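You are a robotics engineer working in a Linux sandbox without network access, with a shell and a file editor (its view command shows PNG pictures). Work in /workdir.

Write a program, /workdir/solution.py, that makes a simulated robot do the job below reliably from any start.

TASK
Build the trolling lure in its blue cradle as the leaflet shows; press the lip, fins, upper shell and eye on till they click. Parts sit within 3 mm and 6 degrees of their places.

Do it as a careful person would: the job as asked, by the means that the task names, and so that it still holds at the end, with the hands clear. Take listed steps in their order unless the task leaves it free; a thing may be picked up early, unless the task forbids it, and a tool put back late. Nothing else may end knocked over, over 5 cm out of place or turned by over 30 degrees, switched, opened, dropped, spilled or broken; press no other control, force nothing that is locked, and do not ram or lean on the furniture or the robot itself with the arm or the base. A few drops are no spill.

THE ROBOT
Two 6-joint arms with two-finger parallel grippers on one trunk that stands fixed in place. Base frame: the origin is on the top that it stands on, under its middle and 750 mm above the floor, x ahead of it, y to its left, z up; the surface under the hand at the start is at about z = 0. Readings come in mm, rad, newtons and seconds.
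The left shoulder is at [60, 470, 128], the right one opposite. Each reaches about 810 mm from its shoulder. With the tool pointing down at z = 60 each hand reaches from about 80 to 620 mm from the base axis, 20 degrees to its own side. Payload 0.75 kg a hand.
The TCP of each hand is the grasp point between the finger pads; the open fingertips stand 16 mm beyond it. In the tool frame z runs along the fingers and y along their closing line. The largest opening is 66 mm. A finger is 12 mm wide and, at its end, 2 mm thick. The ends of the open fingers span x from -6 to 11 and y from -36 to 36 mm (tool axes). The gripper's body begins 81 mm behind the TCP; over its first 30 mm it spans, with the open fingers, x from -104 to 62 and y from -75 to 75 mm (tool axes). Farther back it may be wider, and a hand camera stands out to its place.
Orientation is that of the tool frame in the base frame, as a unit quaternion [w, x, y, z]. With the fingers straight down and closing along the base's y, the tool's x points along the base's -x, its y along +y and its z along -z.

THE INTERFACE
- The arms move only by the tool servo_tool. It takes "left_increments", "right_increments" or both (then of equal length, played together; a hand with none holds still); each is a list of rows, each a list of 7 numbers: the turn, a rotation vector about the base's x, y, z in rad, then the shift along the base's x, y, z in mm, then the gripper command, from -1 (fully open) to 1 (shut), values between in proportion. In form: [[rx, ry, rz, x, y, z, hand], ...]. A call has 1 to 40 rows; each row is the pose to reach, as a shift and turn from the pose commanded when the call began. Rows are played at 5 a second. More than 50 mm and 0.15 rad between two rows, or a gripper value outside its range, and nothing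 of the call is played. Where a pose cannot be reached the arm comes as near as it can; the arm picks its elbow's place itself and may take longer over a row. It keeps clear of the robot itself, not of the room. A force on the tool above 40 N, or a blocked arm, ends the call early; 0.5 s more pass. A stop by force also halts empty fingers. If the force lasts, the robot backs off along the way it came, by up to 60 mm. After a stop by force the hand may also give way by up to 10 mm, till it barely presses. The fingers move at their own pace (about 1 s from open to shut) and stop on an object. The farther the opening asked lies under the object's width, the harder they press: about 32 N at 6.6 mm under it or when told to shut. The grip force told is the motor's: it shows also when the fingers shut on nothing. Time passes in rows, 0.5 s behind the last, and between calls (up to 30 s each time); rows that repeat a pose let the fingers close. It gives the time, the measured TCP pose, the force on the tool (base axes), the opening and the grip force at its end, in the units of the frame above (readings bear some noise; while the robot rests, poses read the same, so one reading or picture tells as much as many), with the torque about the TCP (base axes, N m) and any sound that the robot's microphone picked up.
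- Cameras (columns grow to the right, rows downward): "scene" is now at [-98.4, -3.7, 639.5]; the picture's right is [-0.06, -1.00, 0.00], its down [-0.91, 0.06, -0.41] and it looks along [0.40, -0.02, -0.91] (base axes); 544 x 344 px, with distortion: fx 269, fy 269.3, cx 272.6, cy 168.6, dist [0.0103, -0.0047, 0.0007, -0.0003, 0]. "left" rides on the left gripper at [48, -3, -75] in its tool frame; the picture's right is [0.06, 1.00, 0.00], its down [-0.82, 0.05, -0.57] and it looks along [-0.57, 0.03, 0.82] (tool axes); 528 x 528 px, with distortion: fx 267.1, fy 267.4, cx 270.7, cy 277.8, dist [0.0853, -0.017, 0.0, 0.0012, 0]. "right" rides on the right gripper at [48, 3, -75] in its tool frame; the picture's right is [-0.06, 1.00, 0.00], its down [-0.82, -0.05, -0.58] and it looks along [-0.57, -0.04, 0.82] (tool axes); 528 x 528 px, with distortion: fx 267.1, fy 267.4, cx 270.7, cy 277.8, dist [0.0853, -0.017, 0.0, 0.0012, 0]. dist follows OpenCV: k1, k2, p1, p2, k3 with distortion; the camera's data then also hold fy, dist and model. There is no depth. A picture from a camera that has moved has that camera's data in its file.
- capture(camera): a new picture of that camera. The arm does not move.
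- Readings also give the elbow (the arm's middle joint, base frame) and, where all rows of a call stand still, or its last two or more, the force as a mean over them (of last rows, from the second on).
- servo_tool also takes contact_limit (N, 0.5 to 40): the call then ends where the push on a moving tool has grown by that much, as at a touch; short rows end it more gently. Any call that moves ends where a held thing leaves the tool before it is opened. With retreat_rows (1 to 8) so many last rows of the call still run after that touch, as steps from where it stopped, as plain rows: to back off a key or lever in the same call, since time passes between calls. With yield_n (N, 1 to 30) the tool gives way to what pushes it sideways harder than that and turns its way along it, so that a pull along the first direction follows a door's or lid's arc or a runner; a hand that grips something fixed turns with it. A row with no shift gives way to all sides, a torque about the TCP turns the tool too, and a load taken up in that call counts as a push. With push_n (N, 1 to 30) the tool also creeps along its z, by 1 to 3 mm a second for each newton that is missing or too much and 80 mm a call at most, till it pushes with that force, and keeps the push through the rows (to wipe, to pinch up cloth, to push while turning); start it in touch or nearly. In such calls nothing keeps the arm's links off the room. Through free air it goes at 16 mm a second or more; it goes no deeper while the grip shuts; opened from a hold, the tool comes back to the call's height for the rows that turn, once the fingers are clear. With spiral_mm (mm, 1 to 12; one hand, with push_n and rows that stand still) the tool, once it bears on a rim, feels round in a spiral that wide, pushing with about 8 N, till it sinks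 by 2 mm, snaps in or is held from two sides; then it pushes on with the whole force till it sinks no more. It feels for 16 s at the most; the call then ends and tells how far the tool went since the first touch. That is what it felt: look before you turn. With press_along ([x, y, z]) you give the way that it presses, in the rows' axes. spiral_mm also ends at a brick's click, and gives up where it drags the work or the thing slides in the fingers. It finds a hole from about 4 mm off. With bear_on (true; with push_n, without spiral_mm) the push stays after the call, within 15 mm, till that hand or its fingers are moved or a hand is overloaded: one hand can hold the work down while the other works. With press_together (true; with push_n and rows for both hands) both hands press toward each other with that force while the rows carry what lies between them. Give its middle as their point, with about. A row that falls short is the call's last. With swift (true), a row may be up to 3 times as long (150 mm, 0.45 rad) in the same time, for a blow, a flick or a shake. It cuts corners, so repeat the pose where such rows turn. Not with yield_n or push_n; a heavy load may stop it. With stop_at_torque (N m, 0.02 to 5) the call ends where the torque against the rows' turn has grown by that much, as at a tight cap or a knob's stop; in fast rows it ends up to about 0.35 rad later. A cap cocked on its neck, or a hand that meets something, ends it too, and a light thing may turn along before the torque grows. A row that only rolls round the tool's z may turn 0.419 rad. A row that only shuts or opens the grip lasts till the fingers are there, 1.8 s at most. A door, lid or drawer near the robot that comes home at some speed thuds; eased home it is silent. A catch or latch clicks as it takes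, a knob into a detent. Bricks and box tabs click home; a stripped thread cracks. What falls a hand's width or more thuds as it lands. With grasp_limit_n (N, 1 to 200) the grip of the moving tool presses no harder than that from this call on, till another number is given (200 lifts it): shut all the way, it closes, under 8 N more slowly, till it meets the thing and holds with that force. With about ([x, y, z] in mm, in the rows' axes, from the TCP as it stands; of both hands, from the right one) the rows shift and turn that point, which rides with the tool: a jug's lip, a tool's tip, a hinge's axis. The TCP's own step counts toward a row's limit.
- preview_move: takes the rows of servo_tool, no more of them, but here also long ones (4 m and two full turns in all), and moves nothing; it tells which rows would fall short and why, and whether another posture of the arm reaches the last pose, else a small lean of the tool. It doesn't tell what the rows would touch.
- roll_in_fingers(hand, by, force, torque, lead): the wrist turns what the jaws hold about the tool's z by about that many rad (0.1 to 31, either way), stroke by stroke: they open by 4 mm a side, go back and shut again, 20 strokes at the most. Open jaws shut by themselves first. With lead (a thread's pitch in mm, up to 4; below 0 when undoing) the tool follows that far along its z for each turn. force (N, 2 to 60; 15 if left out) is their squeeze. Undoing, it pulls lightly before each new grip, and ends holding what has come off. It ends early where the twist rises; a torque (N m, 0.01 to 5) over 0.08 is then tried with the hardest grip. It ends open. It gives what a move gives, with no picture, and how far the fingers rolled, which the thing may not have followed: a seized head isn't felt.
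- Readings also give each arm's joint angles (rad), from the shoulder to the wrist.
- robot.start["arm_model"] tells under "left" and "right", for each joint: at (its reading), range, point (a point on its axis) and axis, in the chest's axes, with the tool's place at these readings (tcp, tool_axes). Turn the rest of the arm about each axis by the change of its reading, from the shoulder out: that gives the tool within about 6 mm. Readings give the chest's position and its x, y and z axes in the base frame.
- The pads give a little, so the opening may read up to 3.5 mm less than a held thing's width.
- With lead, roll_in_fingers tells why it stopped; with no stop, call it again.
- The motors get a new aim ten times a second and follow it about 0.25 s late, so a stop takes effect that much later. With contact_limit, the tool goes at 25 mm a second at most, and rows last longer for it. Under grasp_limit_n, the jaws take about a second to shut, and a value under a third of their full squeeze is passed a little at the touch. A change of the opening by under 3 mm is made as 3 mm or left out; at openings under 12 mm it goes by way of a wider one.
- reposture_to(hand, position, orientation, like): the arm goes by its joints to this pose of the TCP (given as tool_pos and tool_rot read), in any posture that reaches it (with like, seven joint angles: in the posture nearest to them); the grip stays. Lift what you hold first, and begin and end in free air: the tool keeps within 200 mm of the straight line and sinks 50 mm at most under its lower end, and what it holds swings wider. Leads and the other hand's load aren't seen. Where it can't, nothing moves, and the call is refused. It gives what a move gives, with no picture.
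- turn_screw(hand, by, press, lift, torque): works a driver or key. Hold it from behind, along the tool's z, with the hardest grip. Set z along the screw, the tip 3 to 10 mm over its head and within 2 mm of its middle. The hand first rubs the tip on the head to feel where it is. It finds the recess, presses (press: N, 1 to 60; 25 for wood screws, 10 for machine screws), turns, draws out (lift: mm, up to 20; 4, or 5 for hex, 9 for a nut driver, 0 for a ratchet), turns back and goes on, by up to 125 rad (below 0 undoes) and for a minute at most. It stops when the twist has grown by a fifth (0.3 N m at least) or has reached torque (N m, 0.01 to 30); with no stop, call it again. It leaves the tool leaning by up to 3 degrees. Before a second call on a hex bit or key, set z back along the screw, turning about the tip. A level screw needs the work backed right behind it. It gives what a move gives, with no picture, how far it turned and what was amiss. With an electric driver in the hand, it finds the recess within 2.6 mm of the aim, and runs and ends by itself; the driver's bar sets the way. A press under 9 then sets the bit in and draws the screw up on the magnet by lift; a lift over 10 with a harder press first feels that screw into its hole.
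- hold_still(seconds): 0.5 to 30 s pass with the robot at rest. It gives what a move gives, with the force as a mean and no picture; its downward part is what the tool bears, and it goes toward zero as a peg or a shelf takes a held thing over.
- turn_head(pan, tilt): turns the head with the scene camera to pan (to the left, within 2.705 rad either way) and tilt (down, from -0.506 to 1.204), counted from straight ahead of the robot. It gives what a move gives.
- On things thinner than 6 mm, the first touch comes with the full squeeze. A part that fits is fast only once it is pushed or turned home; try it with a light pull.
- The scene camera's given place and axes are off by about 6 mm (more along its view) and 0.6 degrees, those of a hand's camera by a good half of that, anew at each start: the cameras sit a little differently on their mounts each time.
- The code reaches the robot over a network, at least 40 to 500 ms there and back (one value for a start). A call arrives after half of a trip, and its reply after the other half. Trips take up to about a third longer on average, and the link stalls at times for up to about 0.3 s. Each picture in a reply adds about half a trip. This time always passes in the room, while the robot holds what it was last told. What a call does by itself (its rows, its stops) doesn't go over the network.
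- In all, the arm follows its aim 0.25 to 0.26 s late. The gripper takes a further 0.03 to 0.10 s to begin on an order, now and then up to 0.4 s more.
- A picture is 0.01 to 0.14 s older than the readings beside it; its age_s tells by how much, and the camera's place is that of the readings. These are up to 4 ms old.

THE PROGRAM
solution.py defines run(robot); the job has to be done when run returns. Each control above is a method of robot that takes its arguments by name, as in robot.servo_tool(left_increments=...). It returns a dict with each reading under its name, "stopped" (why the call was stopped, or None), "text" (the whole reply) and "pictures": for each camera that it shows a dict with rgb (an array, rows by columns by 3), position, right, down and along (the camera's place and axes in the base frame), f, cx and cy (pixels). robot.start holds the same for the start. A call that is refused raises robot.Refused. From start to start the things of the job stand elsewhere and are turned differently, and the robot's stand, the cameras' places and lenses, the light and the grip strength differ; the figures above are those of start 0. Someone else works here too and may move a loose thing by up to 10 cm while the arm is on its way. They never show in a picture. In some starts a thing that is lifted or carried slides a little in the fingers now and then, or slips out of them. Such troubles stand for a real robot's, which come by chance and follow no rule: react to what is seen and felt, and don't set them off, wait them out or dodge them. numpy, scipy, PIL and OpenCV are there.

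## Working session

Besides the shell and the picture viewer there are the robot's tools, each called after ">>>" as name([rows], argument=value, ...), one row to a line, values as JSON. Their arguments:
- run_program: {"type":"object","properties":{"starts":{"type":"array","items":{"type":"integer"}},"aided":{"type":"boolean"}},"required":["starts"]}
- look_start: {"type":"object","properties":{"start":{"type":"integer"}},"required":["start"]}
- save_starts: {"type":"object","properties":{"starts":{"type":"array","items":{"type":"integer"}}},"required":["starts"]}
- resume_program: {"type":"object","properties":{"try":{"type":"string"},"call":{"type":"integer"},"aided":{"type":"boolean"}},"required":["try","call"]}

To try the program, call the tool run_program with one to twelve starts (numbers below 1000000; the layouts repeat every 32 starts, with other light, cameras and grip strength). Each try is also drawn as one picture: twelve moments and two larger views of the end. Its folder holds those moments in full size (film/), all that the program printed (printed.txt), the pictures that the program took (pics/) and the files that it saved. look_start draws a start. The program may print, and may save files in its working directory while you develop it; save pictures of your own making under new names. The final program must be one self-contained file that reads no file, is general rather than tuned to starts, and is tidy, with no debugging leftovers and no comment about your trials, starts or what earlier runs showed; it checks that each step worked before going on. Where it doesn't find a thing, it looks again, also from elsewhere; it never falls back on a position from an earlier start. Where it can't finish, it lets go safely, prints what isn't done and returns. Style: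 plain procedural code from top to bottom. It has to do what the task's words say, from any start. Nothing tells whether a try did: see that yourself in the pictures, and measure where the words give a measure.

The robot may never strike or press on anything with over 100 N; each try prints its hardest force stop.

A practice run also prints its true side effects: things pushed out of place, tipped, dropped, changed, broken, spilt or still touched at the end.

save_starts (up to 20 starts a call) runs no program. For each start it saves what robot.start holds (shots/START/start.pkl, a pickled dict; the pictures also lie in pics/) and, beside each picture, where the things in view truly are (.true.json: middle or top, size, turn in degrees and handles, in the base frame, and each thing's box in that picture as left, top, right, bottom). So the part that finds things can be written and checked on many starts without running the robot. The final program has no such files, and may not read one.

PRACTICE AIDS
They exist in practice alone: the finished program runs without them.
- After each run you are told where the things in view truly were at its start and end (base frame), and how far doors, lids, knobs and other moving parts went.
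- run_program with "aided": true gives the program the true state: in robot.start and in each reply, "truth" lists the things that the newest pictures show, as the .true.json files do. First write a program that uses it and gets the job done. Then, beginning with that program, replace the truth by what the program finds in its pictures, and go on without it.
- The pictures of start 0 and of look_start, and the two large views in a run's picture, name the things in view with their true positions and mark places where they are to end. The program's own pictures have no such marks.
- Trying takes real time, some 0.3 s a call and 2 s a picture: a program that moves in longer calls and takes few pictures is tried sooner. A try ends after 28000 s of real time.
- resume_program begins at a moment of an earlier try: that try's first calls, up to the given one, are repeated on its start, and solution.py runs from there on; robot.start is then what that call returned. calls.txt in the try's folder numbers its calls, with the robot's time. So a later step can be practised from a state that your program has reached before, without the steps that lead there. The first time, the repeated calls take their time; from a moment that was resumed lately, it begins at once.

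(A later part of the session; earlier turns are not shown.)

View /workdir/v/b.png

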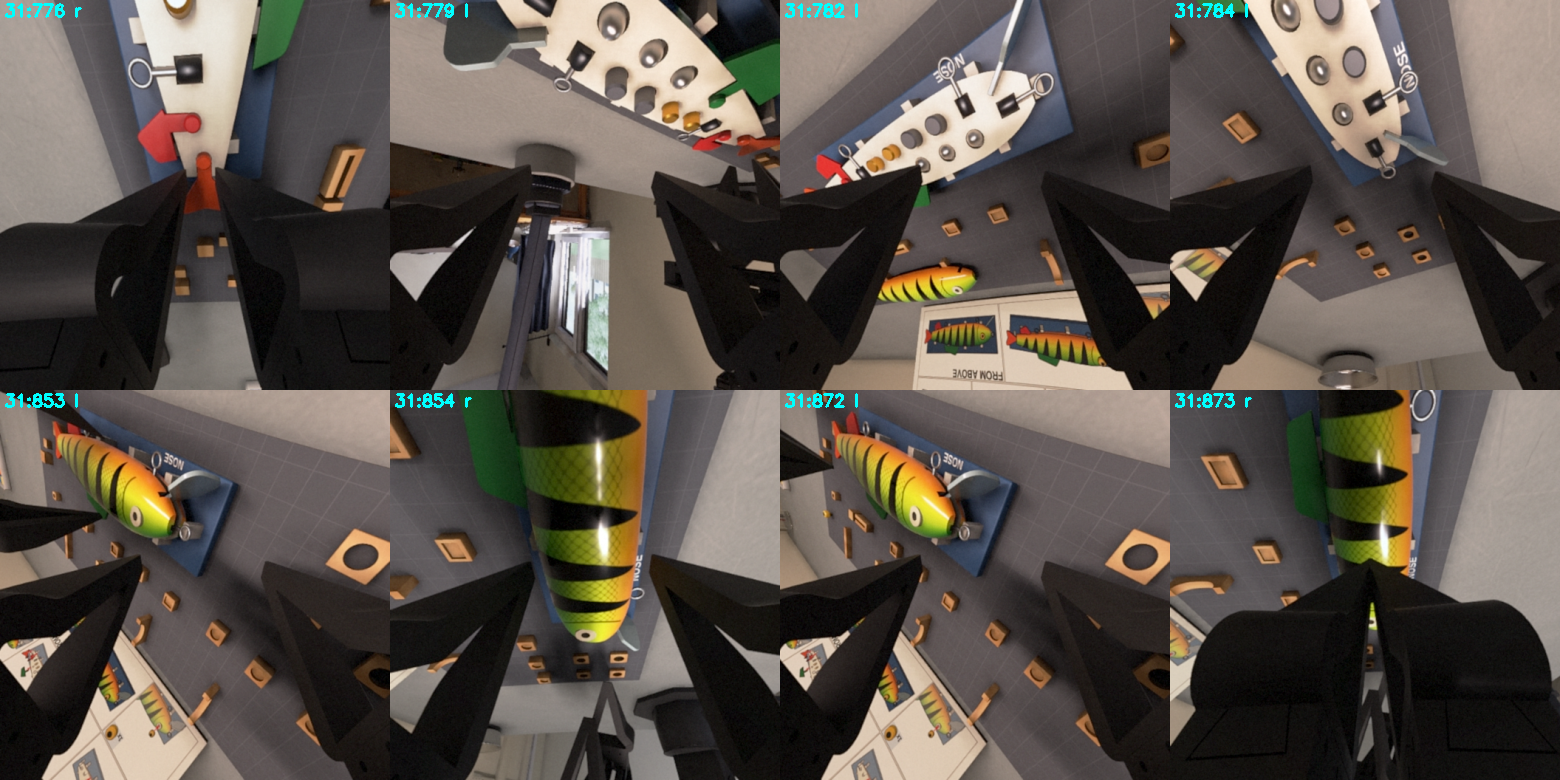

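```bash
cd /workdir && wc -l src/*.py && cat src/a_frames.py src/b_arm.py
```

```text
    94 src/a_frames.py
   281 src/b_arm.py
   281 src/c_sight.py
   187 src/d_parts.py
   274 src/e_room.py
   380 src/f_finding.py
   191 src/g_grasps.py
   395 src/h_handling.py
   214 src/i_job.py
  2297 total
"""Builds the trolling lure in its cradle.

Lengths are in mm, angles in rad. Poses are 4 x 4 matrices in the mat's frame (origin under the
mat's middle, x away from the robot, y toward the cradle's nose, z up from the table) unless they
are called readings, which are in the robot's base frame.
"""
import cv2
import numpy as np
from scipy.spatial import ConvexHull, cKDTree
from scipy.spatial.transform import Rotation

HANDS = ('left', 'right')
OTHER = {'left': 'right', 'right': 'left'}
SIDES = {'left': 1, 'right': -1}
UP = np.array([0.0, 0.0, 1.0])
DOWN = np.diag([-1.0, 1.0, -1.0])


# ---------------------------------------------------------------- frames

def unit(v):
    v = np.asarray(v, float)
    return v / (np.linalg.norm(v, axis=-1, keepdims=True) + 1e-12)


def spin(axis, angle):
    """Rotation matrices about x, y or z (axis 0, 1 or 2)."""
    i, j = (axis + 1) % 3, (axis + 2) % 3
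    R = np.zeros(np.shape(angle) + (3, 3))
    R[..., axis, axis] = 1
    R[..., i, i] = R[..., j, j] = np.cos(angle)
    R[..., j, i] = np.sin(angle)
    R[..., i, j] = -np.sin(angle)
    return R


def turn(vector):
    vector = np.asarray(vector, float)
    return Rotation.from_rotvec(vector.reshape(-1, 3)).as_matrix().reshape(vector.shape + (3,))


def turn_vector(R):
    return Rotation.from_matrix(R.reshape(-1, 3, 3)).as_rotvec().reshape(R.shape[:-1])


def pose(place=(0, 0, 0), R=np.eye(3)):
    place = np.asarray(place, float)
    T = np.zeros(np.broadcast_shapes(place.shape[:-1], R.shape[:-2]) + (4, 4))
    T[..., :3, :3], T[..., :3, 3], T[..., 3, 3] = R, place, 1
    return T


def inverse(T):
    return np.linalg.inv(T)


def nudged(T, step):
    """T turned by step[:3] and shifted by step[3:], both in its own axes."""
    return T @ pose(step[..., 3:], turn(step[..., :3]))


def gap(A, B):
    """The step that nudges A to B."""
    D = inverse(A) @ B
    return np.concatenate([turn_vector(D[..., :3, :3]), D[..., :3, 3]], -1)


def shifted(T, by):
    return pose(by) @ T


def backed(T, by):
    return T @ pose(-np.multiply.outer(by, UP))


def carry(T, points):
    return points @ np.swapaxes(T[..., :3, :3], -1, -2) + T[..., None, :3, 3]


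def displaced(T, step):
    """T turned about its own origin by step[:3] and shifted by step[3:], both in the outer axes."""
    return pose(T[..., :3, 3] + step[..., 3:], turn(step[..., :3]) @ T[..., :3, :3])


def displacement(A, B):
    return np.concatenate([turn_vector(B[..., :3, :3] @ inverse(A[..., :3, :3])), B[..., :3, 3] - A[..., :3, 3]], -1)


def is_near(A, B, distance, angle):
    return (np.linalg.norm(gap(A, B).reshape(2, 3), axis=1) < [angle, distance]).all()


def box(*ranges):
    return np.stack(np.meshgrid(*ranges), -1).reshape(-1, 3).astype(float)


# ---------------------------------------------------------------- the arms

JOINT_LOW = np.array([-2.9, -1.2, 0.3, -1.5, 0.4, -2.9])
JOINT_HIGH = np.array([2.9, 1.35, 2.7, 1.5, 2.12, 2.9])
FRICTION_BAND = np.array([2.8, 18.0, 8.5, 1.5, 4.0, 1.5]) / 1000
# The tool's own frame has the axes of the reading and its origin between the fingers' ends.
FINGER_ENDS = np.array([4.2, 0.0, 16.0])
# How far off each may be: joint zeros, sag, the base on the mat, the camera on its mount, the fingers.
CALIBRATION_SPREAD = np.array([.03] * 6 + [.015] * 3 + [.005, .005, .02, 10, 10, 2] + [.006] * 3 + [3] * 3
                              + [.7, 2, .7])
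STIFFNESS = np.array([145.0, 245.0, 340.0, 55.0, 100.0, 40.0]) * 1000      # N mm per rad
SIDE_FRICTION = 6.0      # N that the joints' friction may feign sideways
POSE_NOISE = np.array([.0012] * 3 + [.2] * 3)
ARMS = {}


def read_pose(reply, hand):
    w, x, y, z = reply[hand + '_tool_rot']
    return pose(reply[hand + '_tool_pos'], Rotation.from_quat([x, y, z, w]).as_matrix())


def forward(hand, q):
    """The reading that belongs to these joint angles."""
    upper, fore, tool = ARMS[hand]['links']
    A = spin(2, q[..., 0]) @ spin(1, q[..., 1])
    B = A @ spin(1, q[..., 2])
    R = B @ spin(2, q[..., 3]) @ spin(1, q[..., 4]) @ spin(2, q[..., 5])
    return pose(ARMS[hand]['shoulder'] + upper * A[..., 2] + fore * B[..., 2] + tool * R[..., 2], R)


def backward(hand, reading):
    """The joint angles of a reading; out of reach, the elbow comes out straight."""
    upper, fore, tool = ARMS[hand]['links']
    wrist = reading[..., :3, 3] - tool * reading[..., :3, 2] - ARMS[hand]['shoulder']
    waist = np.arctan2(wrist[..., 1], wrist[..., 0])
    bend = np.arccos(np.clip(((wrist ** 2).sum(-1) - upper ** 2 - fore ** 2) / (2 * upper * fore), -1, 1))
    lean = (np.arctan2(np.hypot(wrist[..., 0], wrist[..., 1]), wrist[..., 2])
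            - np.arctan2(fore * np.sin(bend), upper + fore * np.cos(bend)))
    W = spin(1, -lean - bend) @ spin(2, -waist) @ reading[..., :3, :3]
    return np.stack([waist, lean, bend, np.arctan2(W[..., 1, 2], W[..., 0, 2]),
                     np.arccos(np.clip(W[..., 2, 2], -1, 1)), np.arctan2(W[..., 2, 1], -W[..., 2, 0])], -1)


def joint_errors(q, calibration):
    errors = calibration[..., :6] + 0 * q
    upper, fore = np.sin(q[..., 1]), np.sin(q[..., 1] + q[..., 2])
    errors[..., 1] += calibration[..., 6] * upper + calibration[..., 7] * fore
    errors[..., 2] += calibration[..., 8] * fore
    return errors


def base_pose(hand, calibration):
    """Takes the base frame to the mat's frame, with corrections about the hand's shoulder."""
    pivot = pose(ARMS[hand]['shoulder'])
    return ARMS[hand]['base'] @ nudged(pivot, calibration[..., 9:15]) @ inverse(pivot)


def true_pose(hand, q, calibration):
    return (base_pose(hand, calibration) @ forward(hand, q + joint_errors(q, calibration))
            @ pose(FINGER_ENDS + calibration[..., 21:]))


def lens_pose(hand, q, calibration):
    return true_pose(hand, q, calibration) @ nudged(ARMS[hand]['mount'], calibration[..., 15:21])


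def tool(hand):
    """Where the hand truly is."""
    return true_pose(hand, ARMS[hand]['q'], ARMS[hand]['calibration'])


def shoulder(hand):
    return (base_pose(hand, ARMS[hand]['calibration']) @ pose(ARMS[hand]['shoulder']))[:3, 3]


def nearer_hand(place):
    return min(HANDS, key=lambda hand: np.linalg.norm(shoulder(hand) - place))


def joints_for(hand, T):
    calibration = ARMS[hand]['calibration']
    q = backward(hand, inverse(base_pose(hand, calibration)) @ T @ pose(-FINGER_ENDS - calibration[21:]))
    return q - joint_errors(q, calibration)


def joint_room(hand, T):
    """How far the joints stay from their limits at T; below zero it is out of reach."""
    q = joints_for(hand, T)
    return np.minimum(q - JOINT_LOW, JOINT_HIGH - q).min(-1)


def slopes(function, x, size):
    """The value of a function of many rows at x, and its derivatives along the last axis."""
    values = function(x + np.vstack([0 * size, np.diag(size)]))
    return values[0], np.moveaxis(values[1:] - values[0], 0, -1) / size


def calibrate(hand):
    """Fits the arm's errors to all that its camera has told about its own place."""
    arm = ARMS[hand]
    q, seen, certainty = (np.array(column) for column in zip(*arm['sightings']))
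    x = arm['calibration']
    for attempt in range(3):
        miss, J = slopes(lambda c: gap(seen, lens_pose(hand, q, c[:, None])), x, CALIBRATION_SPREAD / 100)
        surprise = np.einsum('ni,nij,nj->n', miss, certainty, miss)
        W = certainty / (1 + surprise / 12)[:, None, None] if attempt else certainty
        H = np.einsum('nia,nij,njb->ab', J, W, J, optimize=True) + np.diag(CALIBRATION_SPREAD ** -2)
        g = np.einsum('nia,nij,nj->a', J, W, miss, optimize=True) + x / CALIBRATION_SPREAD ** 2
        H[15:21, 15:21] += arm['mount certainty']
        g[15:21] += arm['mount certainty'] @ x[15:21] - arm['mount pull']
        x = x - np.linalg.solve(H, g)
    arm['calibration'], arm['doubt'] = x, np.linalg.inv(H)


def meet_arms(robot):
    for hand in HANDS:
        model = robot.start['arm_model'][hand]
        points = np.array([model['point'][k] for k in (1, 3, 5)] + [model['tcp']])
        reading = read_pose(robot.start, hand)
        ARMS[hand] = {
            'shoulder': points[0] + robot.start['chest position'],
            'links': np.linalg.norm(np.diff(points, axis=0), axis=1),
            'mount': inverse(reading @ pose(FINGER_ENDS)) @ picture_pose(robot.start['pictures'][hand]),
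            'base': pose(), 'calibration': np.zeros(24), 'doubt': np.diag(CALIBRATION_SPREAD ** 2),
            'mount pull': np.zeros(6), 'mount certainty': np.zeros((6, 6)), 'sightings': [], 'refused': [],
            'slack': np.zeros(6), 'force': np.zeros(3), 'grip': -1.0, 'width': robot.start[hand + '_gripper_width']}
        ARMS[hand]['q'] = backward(hand, reading)


# ---------------------------------------------------------------- moving
#
# Each joint rests somewhere inside a band of friction about its command. 'slack' follows how far
# the command is ahead of the joint, so that a move can take up that play.

def note_reply(reply, hand=None, commanded=0.0):
    for side in HANDS:
        arm = ARMS[side]
        q = backward(side, read_pose(reply, side))
        arm['slack'] = arm['slack'] + (commanded if side == hand else 0) - (q - arm['q'])
        arm['q'], arm['width'] = q, reply[side + '_gripper_width']
        arm['force'] = arm['base'][:3, :3] @ reply[side + '_ft_force']
        if not touches(side):
            arm['slack'] = np.clip(arm['slack'], -FRICTION_BAND, FRICTION_BAND)
    for part in PARTS:
        if part['hand']:
            part['pose'] = tool(part['hand']) @ part['in hand']
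    heard = reply.get('heard') or ''
    WORLD['clicks'] += heard.count('snap') + heard.count('click') - heard.count('pop')
    return reply


def touches(hand):
    """Whether the hand bears down harder than the joints' friction can feign."""
    return ARMS[hand]['force'][2] > 5


def play(robot, hand, path, hold=1, **options):
    """Commands a path of readings, which begins at the present command."""
    arm = ARMS[hand]
    aim = arm['q'] + arm['slack']
    start = forward(hand, aim)
    path = np.concatenate([path] + [path[-1:]] * hold)
    rows = np.c_[turn_vector(path[:, :3, :3] @ start[:3, :3].T).round(5),
                 (path[:, :3, 3] - start[:3, 3]).round(3), np.full(len(path), arm['grip'])]
    try:
        reply = robot.servo_tool(**{hand + '_increments': rows.tolist()}, **options)
    except robot.Refused as refusal:
        trace('REFUSED', refusal)
        return {'stopped': str(refusal)}
    note_reply(reply, hand, backward(hand, path[-1]) - aim)
    if 'out of reach' in reply['text']:
        arm['refused'] += [backward(hand, path[-1])] * ('other arm' not in reply['text'])
        reply = dict(reply, stopped='out of reach')
    if reply['stopped']:
        arm['slack'] = np.zeros(6)
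    return reply


def slide(robot, hand, by, pace=4.0, hold=1, **options):
    """Shifts the command along a line, without turning it."""
    arm = ARMS[hand]
    by = np.asarray(by, float) @ base_pose(hand, arm['calibration'])[:3, :3]
    count = int(np.clip(np.ceil(np.linalg.norm(by) / pace), 1, 40 - hold))
    path = shifted(forward(hand, arm['q'] + arm['slack']), np.outer(np.arange(1, count + 1) / count, by))
    return play(robot, hand, path, hold, **options)


def move(robot, hand, T, pace=30.0):
    """Goes to T along a straight line, with the wrist turning the way its joints allow."""
    arm = ARMS[hand]
    goal = joints_for(hand, T)
    while True:
        aim = arm['q'] + arm['slack']
        ahead = np.clip(arm['slack'] + 3 * (goal - arm['q']), -FRICTION_BAND, FRICTION_BAND)
        ends = forward(hand, np.array([aim, goal + ahead]))
        line = ends[1, :3, 3] - ends[0, :3, 3]
        swing = turn_vector(forward(hand, np.linspace(aim, goal, 21)[1:])[:, :3, :3]
                            @ inverse(forward(hand, np.linspace(aim, goal, 21)[:-1])[:, :3, :3]))
        count = int(max(np.linalg.norm(line) / pace, 20 * np.linalg.norm(swing, axis=1).max() / 0.11)) + 2
        share = np.arange(1, count + 1) / count
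        share = (share - 0.25 * np.sin(2 * np.pi * share) / (2 * np.pi))[:38, None]
        path = forward(hand, aim + share * (goal + ahead - aim))
        path[:, :3, 3] = ends[0, :3, 3] + share * line
        reply = play(robot, hand, path, 2)
        if reply['stopped'] or count <= 38:
            return reply


def tool_slopes(hand):
    """How the tool turns and shifts with each joint."""
    arm, T = ARMS[hand], tool(hand)
    return slopes(lambda q: displacement(T, true_pose(hand, q, arm['calibration'])), arm['q'], np.full(6, 1e-4))[1]


def shift_command(hand, wanted):
    """The shift of the command that takes up the joints' play and then moves the tool as wanted."""
    J = tool_slopes(hand)
    to_joints, by = np.linalg.inv(J)[:, 3:], np.array(wanted, float)
    for _ in range(60):
        ahead = ARMS[hand]['slack'] + to_joints @ by
        by += 0.4 * (wanted - J[3:] @ (ahead - np.clip(ahead, -FRICTION_BAND, FRICTION_BAND)))
    return by


def step_to(robot, hand, place, point=(0, 0, 0)):
    """One careful step that brings a point of the tool's frame to a place nearby."""
    return slide(robot, hand, shift_command(hand, place - (tool(hand) @ pose(point))[:3, 3]), hold=2)


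def settle(robot, hand, T, point=(0, 0, 0), within=0.3, angle=0.02):
    """Brings the tool from nearby to T, most exactly at one point of it; tells whether it got there."""
    for _ in range(3):
        if np.linalg.norm(gap(tool(hand), T)[:3]) > angle and move(robot, hand, T, 8.0)['stopped']:
            return False
    place = (T @ pose(point))[:3, 3]
    for _ in range(8):
        miss = place - (tool(hand) @ pose(point))[:3, 3]
        if np.hypot(miss[0], miss[1]) < within and abs(miss[2]) < 2 * within:
            return True
        if ARMS[hand]['force'][2] > 8 and miss[2] < 0 or step_to(robot, hand, place, point)['stopped']:
            break
    return False


def bear(robot, hand, force):
    """Shifts the command by what the joints must give for the tool to press with this force."""
    arm = ARMS[hand]
    lacking = force + arm['force']
    lacking[:2] *= max(1 - SIDE_FRICTION / (np.linalg.norm(lacking[:2]) + 1e-6), 0)
    give = 0.85 * lacking @ tool_slopes(hand)[3:] / STIFFNESS
    return play(robot, hand, forward(hand, arm['q'] + arm['slack'] + np.outer((0.35, 0.7, 1), give)), 3)


def sink(robot, hand, bottom, force=7):
    """Goes straight down to a height, unless the tool comes to bear on something with this force."""
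    for _ in range(10):
        left = tool(hand)[2, 3] - bottom
        if left < 0.6 or ARMS[hand]['force'][2] > force:
            break
        slide(robot, hand, shift_command(hand, -np.clip(left, 1.2, 2.5) * UP), hold=2)


def feel(robot, hand):
    """Feels round for a hole with what the hand holds."""
    arm = ARMS[hand]
    note_reply(robot.servo_tool(**{hand + '_increments': [[0, 0, 0, 0, 0, 0, arm['grip']]] * 3},
                                push_n=5, spiral_mm=3, press_along=[0, 0, -1]))
    arm['slack'] = -arm['force'] @ tool_slopes(hand)[3:] / STIFFNESS
    bear(robot, hand, -3 * UP)


def aim_grip(hand, width):
    """Sets the opening that the hand's next move takes on."""
    ARMS[hand]['grip'] = float(np.clip(1 - width / 33, -1, 1))


def open_to(robot, hand, width):
    aim_grip(hand, width)
    slide(robot, hand, (0, 0, 0), hold=2)
```

```bash
cd /workdir && cat src/g_grasps.py
```

```text
# ---------------------------------------------------------------- choosing a grasp

def grasps(width, contact, yaws, depths, leans=np.arange(-50, 51, 10), price=0.0):
    """Rows of a tool pose in a part's frame, the part's width there and a price. The fingers close level
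    through a point, lean about their closing line and end so far past the point, which may lie
    toward their lower corner."""
    return [(pose(contact, spin(2, np.radians(yaw)) @ spin(1, np.radians(lean)) @ DOWN) @ pose((aside, 0, depth)),
             width, price + 1.2 * rank + 0.4 * abs(aside))
            for rank, depth in enumerate(depths) for yaw in yaws for lean in leans
            for aside in {0, 2.5 * np.sign(np.sin(np.radians(2 * lean)).round(3)) * (width < 20)}]


def from_below(rows):
    return [(pose(R=spin(1, np.pi)) @ T, width, price) for T, width, price in rows]


ALONG_X, ALONG_Y, ANY_WAY, UPRIGHT = (90, 270), (0, 180), (0,), (-10, 0, 10)
GRASPS = {
    'lower shell': [row for y, price in ((8, 0), (37, 1), (22, 2)) for leans, more in (((0,), 0), (UPRIGHT, 2))
                    for row in grasps(54, (0, y, 0), ALONG_X, (6, 4), leans, price + more)],
    'upper shell': grasps(54, (0, 30, 5), ALONG_X, (3, 1.5), (-20, *UPRIGHT, 20)),
    'lead': grasps(13, (0, 0, 6.5), ANY_WAY, (3.5, 1.5)), 'brass': grasps(11, (0, 0, 6), ANY_WAY, (3.5, 1.5)),
    'ball': grasps(12, (0, 0, 0), ANY_WAY, (2.5, 1)),
    'swivel': grasps(10, (0, 0, 0), ALONG_X, (0.7,), (0,)) + grasps(10, (0, 0, 0), ALONG_X, (0.7,), price=3)
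    + grasps(10, (0, 0, 0), ALONG_X, (-0.2,), (0,), price=20),
    'lip': grasps(3, (0, 7.5, 4.5), ALONG_X, (2.5, 1)), 'eye': grasps(14, (0, 0, 3), ANY_WAY, (1.8, 0.5)),
    'belly fin': grasps(9, (0, 0, 4), ALONG_Y, (2, 0.8)), 'back fin': grasps(9, (0, 0, 4), ALONG_Y, (2, 0.8)),
    'tail fin': grasps(9, (0, 0, 4), ALONG_X, (2, 0.8))}
# Grasps that only serve to turn a part over, to stand it up or to take it out of a corner.
STEEP = (-90, -70, -60, 60, 70, 90)
TURNING = {kind: [from_below(GRASPS[kind])] for kind in ('lip', 'belly fin', 'back fin', 'tail fin')}
TURNING.update(lead=[grasps(13, (0, 0, 3), ANY_WAY, (2.5,), STEEP)], brass=[grasps(11, (0, 0, 3), ANY_WAY, (2.5,), STEEP)],
               eye=[grasps(14, (0, 0, 3), ANY_WAY, (2.5, 1), np.arange(60, 301, 10))])
for fin in ('belly fin', 'back fin', 'tail fin'):
    TURNING[fin] += [[(T @ pose((aside, 0, 0)), width, price + 2) for aside in (-2.5, 2.5)
                      for T, width, price in grasps(9, (0, 0, 4), range(0, 360, 30), (1.2,), (0,))]]
TURNING['swivel'] = [[(pose(R=roll) @ T, width, price) for T, width, price in GRASPS['swivel']] for roll in ROLLS[1:]]
BY_THE_ENDS = np.array([pose((0, 24.75, 0), spin(2, yaw) @ spin(1, lean) @ DOWN) @ pose((-5.3 * np.sign(lean), 0, 1.3))
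                        for yaw in (0, np.pi) for lean in np.radians((-50, -47, 36, 39, 42))])
TURNING['lip'].append([(T, 49.5, 0) for T in BY_THE_ENDS])
TURNING['lip'] += [[(pose((0, y, 0), face @ ON_SIDE @ spin(2, yaw) @ DOWN) @ pose((0, 0, 1)), width, 0)
                    for face in OVER for yaw in (np.pi / 2, -np.pi / 2)] for y, width in ((38, 34.6), (9, 14))]
# How high over its seat a part meets the lure, and how high it may be when the fingers let go.
ENTRY = {'lower shell': 14, 'upper shell': 11, 'lead': 11, 'brass': 10, 'ball': 6.5, 'swivel': 5, 'lip': 7.5, 'eye': 6,
         'belly fin': 6, 'back fin': 6, 'tail fin': 6}
RELEASE = dict(dict.fromkeys(SHAPES, 0.7), lead=2.5, brass=2.5, ball=4, swivel=2.4)
LOWEST = dict(RELEASE, swivel=-1)      # a swivel that drops rolls over, so it is set right down
# How much wider than a part the fingers stand when they go round it, and when they leave it.
PLAY, LEAVE = 9, 5


def nearest_same(kind, T, goal):
    """The goal, turned as near to T as the part's symmetry allows."""
    if kind == 'ball':
        return pose(goal[:3, 3], T[:3, :3])
    goals = goal @ SAME[kind]
    goal = goals[np.linalg.norm(gap(goals, T)[:, :3], axis=1).argmin()]
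    return nudged(goal, gap(goal, T) * [0, 0, len(goals) > 2, 0, 0, 0])


def room_without(part):
    """The height map less this part, widened by several margins."""
    heights = height_map([part])
    return {by: widened(heights, by) for by in (0, 1, 3, 6, 10)}


def strain(hand, T, width, play, room):
    """How unwelcome poses are to the arm, and for what stands near the fingers."""
    cost = np.maximum(effort(hand, T), effort(hand, shifted(T, 25 * UP)))
    usable = np.isfinite(cost) & (T[..., 2, 2] < -0.55)
    fingers = carry(T[usable], np.vstack([finger_points(width - 2), finger_points(width + play)]))
    index = cells(fingers)
    prices = np.select([clearance(room[by], T[usable], BODY) > 6 for by in (10, 6, 3)], [0, 15, 25], np.inf)
    for by, least, price in ((0, -1, 1000), (0, 0.2, 10), (1, 0.2, 3), (3, 0.2, 2), (6, 0.2, 0.7)):
        prices += price * ((fingers[..., 2] - room[by][index]).min(-1) < least)
    cost[usable] += prices
    return np.where(usable & (cost < 1000), cost, np.inf)


def picks(hand, part, poses, width, room):
    """The lowest prices of taking the part with each of these grasps, and the tool's poses for it."""
    T = part['pose'] @ WAYS[part['kind']][:, None] @ poses
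    prices = strain(hand, T, width, PLAY, room) + 0.1 * way_to(hand, T)
    for failed in WORLD['failed grasps']:
        prices += 3 * (np.linalg.norm(T[..., :3, :] - failed[:3], axis=-2) < [.3, .3, .3, 8]).all(-1)
    return prices.min(0), T[prices.argmin(0), np.arange(len(poses))]


def fittings(hand, kind, goal, poses, width, room):
    """The prices of these grasps at a goal and the tool's poses, for each way that the part may lie there."""
    T = shifted(goal, RELEASE[kind] * UP) @ WAYS[kind][:, None] @ poses
    return strain(hand, T, width, LEAVE, room) + 0.6 * np.abs(T[..., 1, 1]), T


def direct_plan(hand, part, goal, room):
    """The best way for a hand to take the part straight to its goal."""
    poses, widths, prices = (np.array(column) for column in zip(*GRASPS[part['kind']]))
    more, T = picks(hand, part, poses, widths[0], room)
    prices = prices + more + fittings(hand, part['kind'], goal, poses, widths[0], room)[0].min(0)
    return {'price': prices.min(), 'hand': hand, 'tool': T[prices.argmin()], 'width': widths[0], 'rest': None}


def free_spots(part, hands, heights):
    """A few places on the mat which these hands reach with ease, the first with ample room for the part."""
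    spots = box(np.arange(-130, 131, 8), np.arange(-290, 291, 8), MAT_TOP)
    level = cv2.distanceTransform((heights == MAT_TOP).astype(np.uint8), cv2.DIST_L2, 5)[cells(spots)]
    cost = (np.linalg.norm(spots - part['pose'][:3, 3], axis=1) / 5
            + sum(np.maximum(np.abs(np.linalg.norm(spots - shoulder(hand), axis=1) - 410) - 70, 0) for hand in hands))
    best = []
    for margin in (22, 22, 22, 5, 5):
        best.append(spots[(cost + 12 * np.maximum(min(RADII[part['kind']], 30) + margin - level, 0)).argmin()])
        cost[np.linalg.norm(spots - best[-1], axis=1) < 45] = np.inf
    return best


def set_on(kind, spot, R):
    """The poses of a part, turned like this, with its middle over a spot and its lowest point just above it."""
    T = pose(spot - R @ MIDDLES[kind], R)
    T[..., 2, 3] = spot[2] + 0.5 - (R[..., 2, :] @ np.vstack(SHAPES[kind][0]).T).min(-1)
    return T


def tilt_of(kind, R):
    """How far a part that is turned like this is from lying as it does in the lure."""
    upright = (R[..., 2, :] @ WAYS[kind][:, :3, 2].T).max(-1)
    return np.arccos(np.clip(upright, -1, 1)) * (kind != 'ball')


LEVEL_TURNS = (YAWS[:, None] @ spin(1, np.radians(np.arange(-50, 51, 10))) @ DOWN).reshape(-1, 3, 3)
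# A lip must be stood up exactly or laid flat; one that is upside down is let go at a slant, to topple.
LIP_RESTS = np.vstack([RESTING['lip']] + [YAWS @ spin(1, roll) for roll in (-np.pi / 2, 2.6, -2.6)])


def landings(hand, part, goal, room):
    """Spots for this hand to set the part down, and for each spot and heading the price of its way on to the goal."""
    kind = part['kind']
    spots = free_spots(part, (hand, nearer_hand(goal[:3, 3])), room[0])
    rests = np.array([set_on(kind, spot, YAWS[:1 if len(WAYS[kind]) > 2 else None]) for spot in spots])
    poses, widths, prices = (np.array(column) for column in zip(*GRASPS[kind]))
    onward = np.full(rests.shape[:2], 20.0)
    for side in HANDS:
        cost = prices + fittings(side, kind, goal, poses, widths[0], room)[0].min(0)
        best = cost.argsort()[:10]
        T = rests[:, :, None, None] @ WAYS[kind][:24, None] @ poses[best]
        onward = np.minimum(onward, (strain(side, T, widths[0], PLAY, room) + cost[best]).min((2, 3)))
    return spots, onward


def best_rest(hand, part, in_hand, width, landing, room):
    """The price of the best way to set down a part that is held like this, and the part's pose there."""
    kind, (spots, onward) = part['kind'], landing
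    R = np.vstack([LEVEL_TURNS @ spin(0, cant) for cant in np.radians((0, 30, -30))[:3 if kind == 'swivel' else 1]])
    R = R @ in_hand[:3, :3]
    R = LIP_RESTS if kind == 'lip' else R[tilt_of(kind, R) < tilt_of(kind, R).min() + 0.4]
    tilt = tilt_of(kind, R)
    rests = np.array([set_on(kind, spot, R) for spot in spots])
    cramped = np.arange(len(spots))[:, None] * 0.3 + (np.arange(len(spots))[:, None] > 2) * (1 + 10 * tilt)
    prices = strain(hand, rests @ inverse(in_hand), width, LEAVE, room) + 14 * tilt + cramped
    heading = np.einsum('yij,rwij->ryw', YAWS[:onward.shape[1]], R[:, None] @ WAYS[kind][:, :3, :3]).max(2).argmax(1)
    prices += np.where(tilt < 0.4, onward[:, heading] - onward.min(), 5)
    if kind == 'lip':
        flat = np.isfinite(prices) & (np.abs(R[:, 2, 0]) > 0.9)
        standing_up = [strain(side, rests[flat][:, None] @ BY_THE_ENDS, 49.5, PLAY, room) for side in HANDS if flat.any()]
        prices[flat] += np.sort(np.hstack(standing_up)).clip(0, 20)[:, :3].mean(1) if flat.any() else 0
    return prices.min(), rests.reshape(-1, 4, 4)[prices.argmin()]


def relay_plan(hand, part, goal, room):
    """The best way for a hand to set the part down again, better placed and turned for its way to the goal."""
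    landing, plans = landings(hand, part, goal, room), [{'price': np.inf}]
    for rows in [GRASPS[part['kind']]] + TURNING.get(part['kind'], []):
        poses, widths, prices = (np.array(column) for column in zip(*rows))
        more, T = picks(hand, part, poses, widths[0], room)
        prices, leans = prices + more, np.arctan2(poses[:, 2, 0], -poses[:, 2, 2]).round(2)
        for lean in np.unique(leans[np.isfinite(prices)]):
            best = np.where(leans == lean, prices, np.inf).argmin()
            price, rest = best_rest(hand, part, inverse(T[best]) @ part['pose'], widths[0], landing, room)
            plans.append({'price': prices[best] + price, 'hand': hand, 'tool': T[best], 'width': widths[0], 'rest': rest})
    return min(plans, key=lambda plan: plan['price'])


def plan_for(part, goal, patience, hands=HANDS):
    """The best direct plan, or the best one by way of the mat if that is cheaper by more than the patience."""
    room = room_without(part)
    plans = [direct_plan(hand, part, goal, room) for hand in hands]
    if min(plan['price'] for plan in plans) > patience:
        relays = [relay_plan(hand, part, goal, room) for hand in hands]
        plans += [dict(plan, price=plan['price'] + patience) for plan in relays]
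    return min(plans, key=lambda plan: plan['price'])
```

```bash
cd /workdir && cat src/i_job.py
```

```text
# ---------------------------------------------------------------- looking round

# Where the left hand takes its first pictures: place, turn about z and lean. The right one mirrors them.
FIRST_LOOKS = [(-10, 200, 135, 0, 0), (-30, 140, 115, -70, 0), (-40, 230, 95, 60, 0), (40, 160, 85, -130, 0),
               (-60, 210, 80, 0, 20)]
SURVEY = [(-100, 30), (70, 30), (70, 130), (-100, 130), (-100, 230), (70, 230), (70, 330), (-100, 330)]


def look_at(robot, hand, place, distance, along=-UP):
    """A list with a view of a place, or an empty one if the hand cannot see it."""
    T = viewpoint(hand, place, distance, along)
    return [look(robot, hand)] if T is not None and travel(robot, hand, T) else []


def survey(robot):
    """Finds the kit, calibrates the arms on it and finds the parts; tells whether there is a kit."""
    meet_arms(robot)
    mat = find_mat(robot.start['pictures']['scene'])
    for pan in (0.0, 0.2, -0.2):
        if mat is None:
            note_reply(robot.turn_head(pan=pan, tilt=1.15))
            mat = find_mat(robot.capture(camera='scene')['pictures']['scene'])
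    if mat is None:
        return False
    for hand in HANDS:
        ARMS[hand]['base'] = inverse(mat)
    map_room()
    park_both(robot)
    views = []
    for hand, side in SIDES.items():
        own = []
        for x, y, z, yaw, lean in FIRST_LOOKS:
            T = pose((x, side * y, z), spin(2, np.radians(side * yaw)) @ spin(1, np.radians(lean)) @ DOWN)
            if joint_room(hand, T) > 0 and travel(robot, hand, T):
                own.append(look(robot, hand))
        for x, y in SURVEY:
            own += look_at(robot, hand, (x, side * y, MAT_TOP), 200)
        park(robot, hand)
        for width in (66, 20):
            open_to(robot, hand, width)
            slide(robot, hand, (0, 0, 0), hold=2)
            measure_fingers(look(robot, hand), hand)
        ARMS[hand]['grip'] = -1.0
        learn_grey(hand, own)
        views += own
    map_room(find_leaflet(views))
    find_parts(views)
    find_parts(views, thorough=True)
    return True


def look_round(robot, place, distance):
    """Views of a place from two sides."""
    return [view for side in (-0.3, 0.3) for view in look_at(robot, nearer_hand(place), place, distance, (0, side, -1))]


def sweep(robot, kind, places, views):
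    """Looks at these places too; tells whether that shows a missing part of this kind round them."""
    before = missing()[kind]
    if len(places) > 1:
        views += [view for place in places[WORLD['walls'][cells(places)] < 50]
                  for view in look_at(robot, nearer_hand(place), place, 150 + RADII[kind])]
    for thorough in (False, True):
        find_parts(views, places[:, :2].mean(0), np.ptp(places[:, :2], axis=0) / 2 + 90, [kind], thorough)
        trace('search', kind, len(views), thorough, missing())
        if missing().get(kind, 0) < before:
            return True
    return False


def search(robot, kind, last, widely=True, views=(), least=1.0):
    """Looks for a missing part: round the pose that it last had, then all over the table."""
    before, views, rounds = len(PARTS), list(views), []
    if last is not None:
        place = np.array([*middle(kind, last)[:2], floor_at(middle(kind, last)) + 6])
        views += look_round(robot, place, 150 + RADII[kind])
        near = best_views(views, place)
        accept([settled(kind, near, T, True) for T in [last] + tried_at(kind, near, place, True)], 1.4)
        rounds = [place[None], place + box((-60, 60), (-60, 60), 0)]
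    rounds += [box(xs, np.arange(y, 400, 95) * side, MAT_TOP) for xs, y in ((np.arange(-150, 130, 90), 0), ((210, 300), 190))
               for side in (1, -1) if widely]
    if len(PARTS) == before and not any(sweep(robot, kind, places, views) for places in rounds) and least < 1:
        find_parts(views, wanted=[kind], least=least)
    if len(PARTS) > before and kind in KEYED and last is not None:
        PARTS[-1]['pose'] = nearest_same(kind, last, PARTS[-1]['pose'])
    return len(PARTS) > before


# ---------------------------------------------------------------- the job

ORDER = ('lower shell', 'lead', 'brass', 'ball', 'swivel', 'lip', 'belly fin', 'back fin', 'tail fin', 'upper shell', 'eye')


def forget(part):
    """Takes a part off the list of those whose place is known; gives the pose that it last had."""
    PARTS[:] = [other for other in PARTS if other is not part]
    return part['pose']


def in_seat(robot, part, views, touches=2):
    """Whether a part is in its seat. Where that is not to be seen, it is looked for everywhere else.

    A swivel whose ring stands at a slant gets so many touches; if they do not level it, it counts as loose."""
    kind, place = part['kind'], middle(part['kind'], part['pose'])
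    if sits(part, views) or sits(part, views := look_round(robot, place, 125 + RADII[kind])):
        T = by_ring(views_on(part, views), part['pose']) if kind == 'swivel' else part['pose']
        if is_near(T, part['pose'], 1, 0.1):
            return True
        trace('rolled', gap(part['pose'], T))
        if touches:
            ARMS[poke(robot, nearer_hand(place), part)]['grip'] = -1.0
            return in_seat(robot, part, [], touches - 1)
        part['pose'], part['seat'] = T, None
        return False
    if search(robot, kind, forget(part)):
        found = PARTS[-1]['pose']
        trace('strayed', PARTS[-1], displacement(nearest_same(kind, found, part['pose']), found))
        if not is_near(found, nearest_same(kind, found, part['pose']), 2.5, 0.12):
            return False
        PARTS.pop()
    PARTS.append(part)
    return True


def finish(robot, hand, part, clicks, content):
    """Checks a part that was let go in its seat, and presses it home if it is still to click; tells whether it is done.

    If content, a part that sits but will not click is left for the upper shell to press home."""
    for attempt in range(3):
        views = lure_is_home(robot, OTHER[hand] if part is lure() or part['kind'] in CLICKING else None)
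        if part is lure():
            return bool(views)
        if WORLD['clicks'] > clicks:
            return True
        if not in_seat(robot, part, views):
            return False
        if part['kind'] not in CLICKING:
            return True
        if attempt < 2:
            hand = poke(robot, hand, part, clicks)
    trace('unclicked')
    return content


def loose(kind):
    return [part for part in PARTS if part['kind'] == kind and part['seat'] is None]


def assemble(robot, kind, seat):
    """One step of the leaflet; tells whether it worked."""
    last, patience, misses, has_toppled, clicks = None, 9, 0, False, WORLD['clicks']
    if kind in ORDER[-2:]:
        clicks = sum(part['kind'] in CLICKING and part['seat'] is not None for part in PARTS)
    for _ in range(24):
        if not loose(kind) and not search(robot, kind, last, least=0.7):
            return False
        goal, views = seat_pose(kind, seat), []
        in_the_way = [part for part in loose(kind) if floor_at(part['pose'][:3, 3]) == CRADLE[2, 3]]
        plan, part = min(((plan_for(part, goal, patience), part) for part in in_the_way or loose(kind)),
                         key=lambda pair: pair[0]['price'])
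        has_toppled |= tilt_of(kind, part['pose'][:3, :3]) > 1
        trace('plan', plan['hand'], part, plan['rest'] is not None, plan['price'])
        if np.isfinite(plan['price']):
            views, planned = inspect(robot, plan), part['pose']
        else:
            WORLD['doubted'].append((kind, middle(kind, part['pose'])))
        if views and confirm(part, views):
            again, views = plan_for(part, goal, patience, [plan['hand']]), []
            if not np.isfinite(again['price']) and not is_near(planned, part['pose'], 3, 0.1):
                continue
            plan = again if np.isfinite(again['price']) else dict(plan, tool=part['pose'] @ inverse(planned) @ plan['tool'])
            if take(robot, part, plan):
                if plan['rest'] is not None:
                    put_down(robot, part, goal, plan['rest'])
                    patience += 6
                elif put_in(robot, part, seat, clicks):
                    if finish(robot, plan['hand'], part, clicks, misses > (1 if kind in ('belly fin', 'back fin') else 3)):
                        return True
                    part['seat'], misses = None, misses + 1
                    for other in loose(kind) if kind in KEYED and (has_toppled or misses % 2 == 0) else []:
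                        other['pose'], patience = other['pose'] @ pose(R=OVER[1]), 9
                    continue
        last = forget(part)
        search(robot, kind, last, False, views)
    return False


def all_inside(robot):
    """Looks, before the lure is closed, whether all its loose parts are still in their seats."""
    views = [view for y in (65, -20) for view in look_round(robot, CRADLE[:3, 3] + [0, y, 0], 140)]
    return all([in_seat(robot, part, best_views(views, part['pose'][:3, 3], 3)) for part in list(PARTS)
                if part['kind'] in ('lead', 'brass', 'ball', 'swivel')])


def open_steps():
    return [(kind, seat) for kind in ORDER for seat in range(len(SEATS.get(kind, [0])))
            if not any(part['kind'] == kind and part['seat'] == seat for part in PARTS)]


def run(robot):
    if survey(robot):
        for _ in range(30):
            if not open_steps():
                break
            kind, seat = open_steps()[0]
            if (kind != 'upper shell' or all_inside(robot)) and not assemble(robot, kind, seat):
                break
        park_both(robot)
    lacking = [kind for kind, _ in open_steps()]
    lacking += ['a click'] * (not lacking and WORLD['clicks'] < len(CLICKING))
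    lacking += ['the lure home in its cradle'] * (not WORLD['lure home'])
    print('Not done: ' + ', '.join(lacking) if lacking else 'The lure is built.')
```

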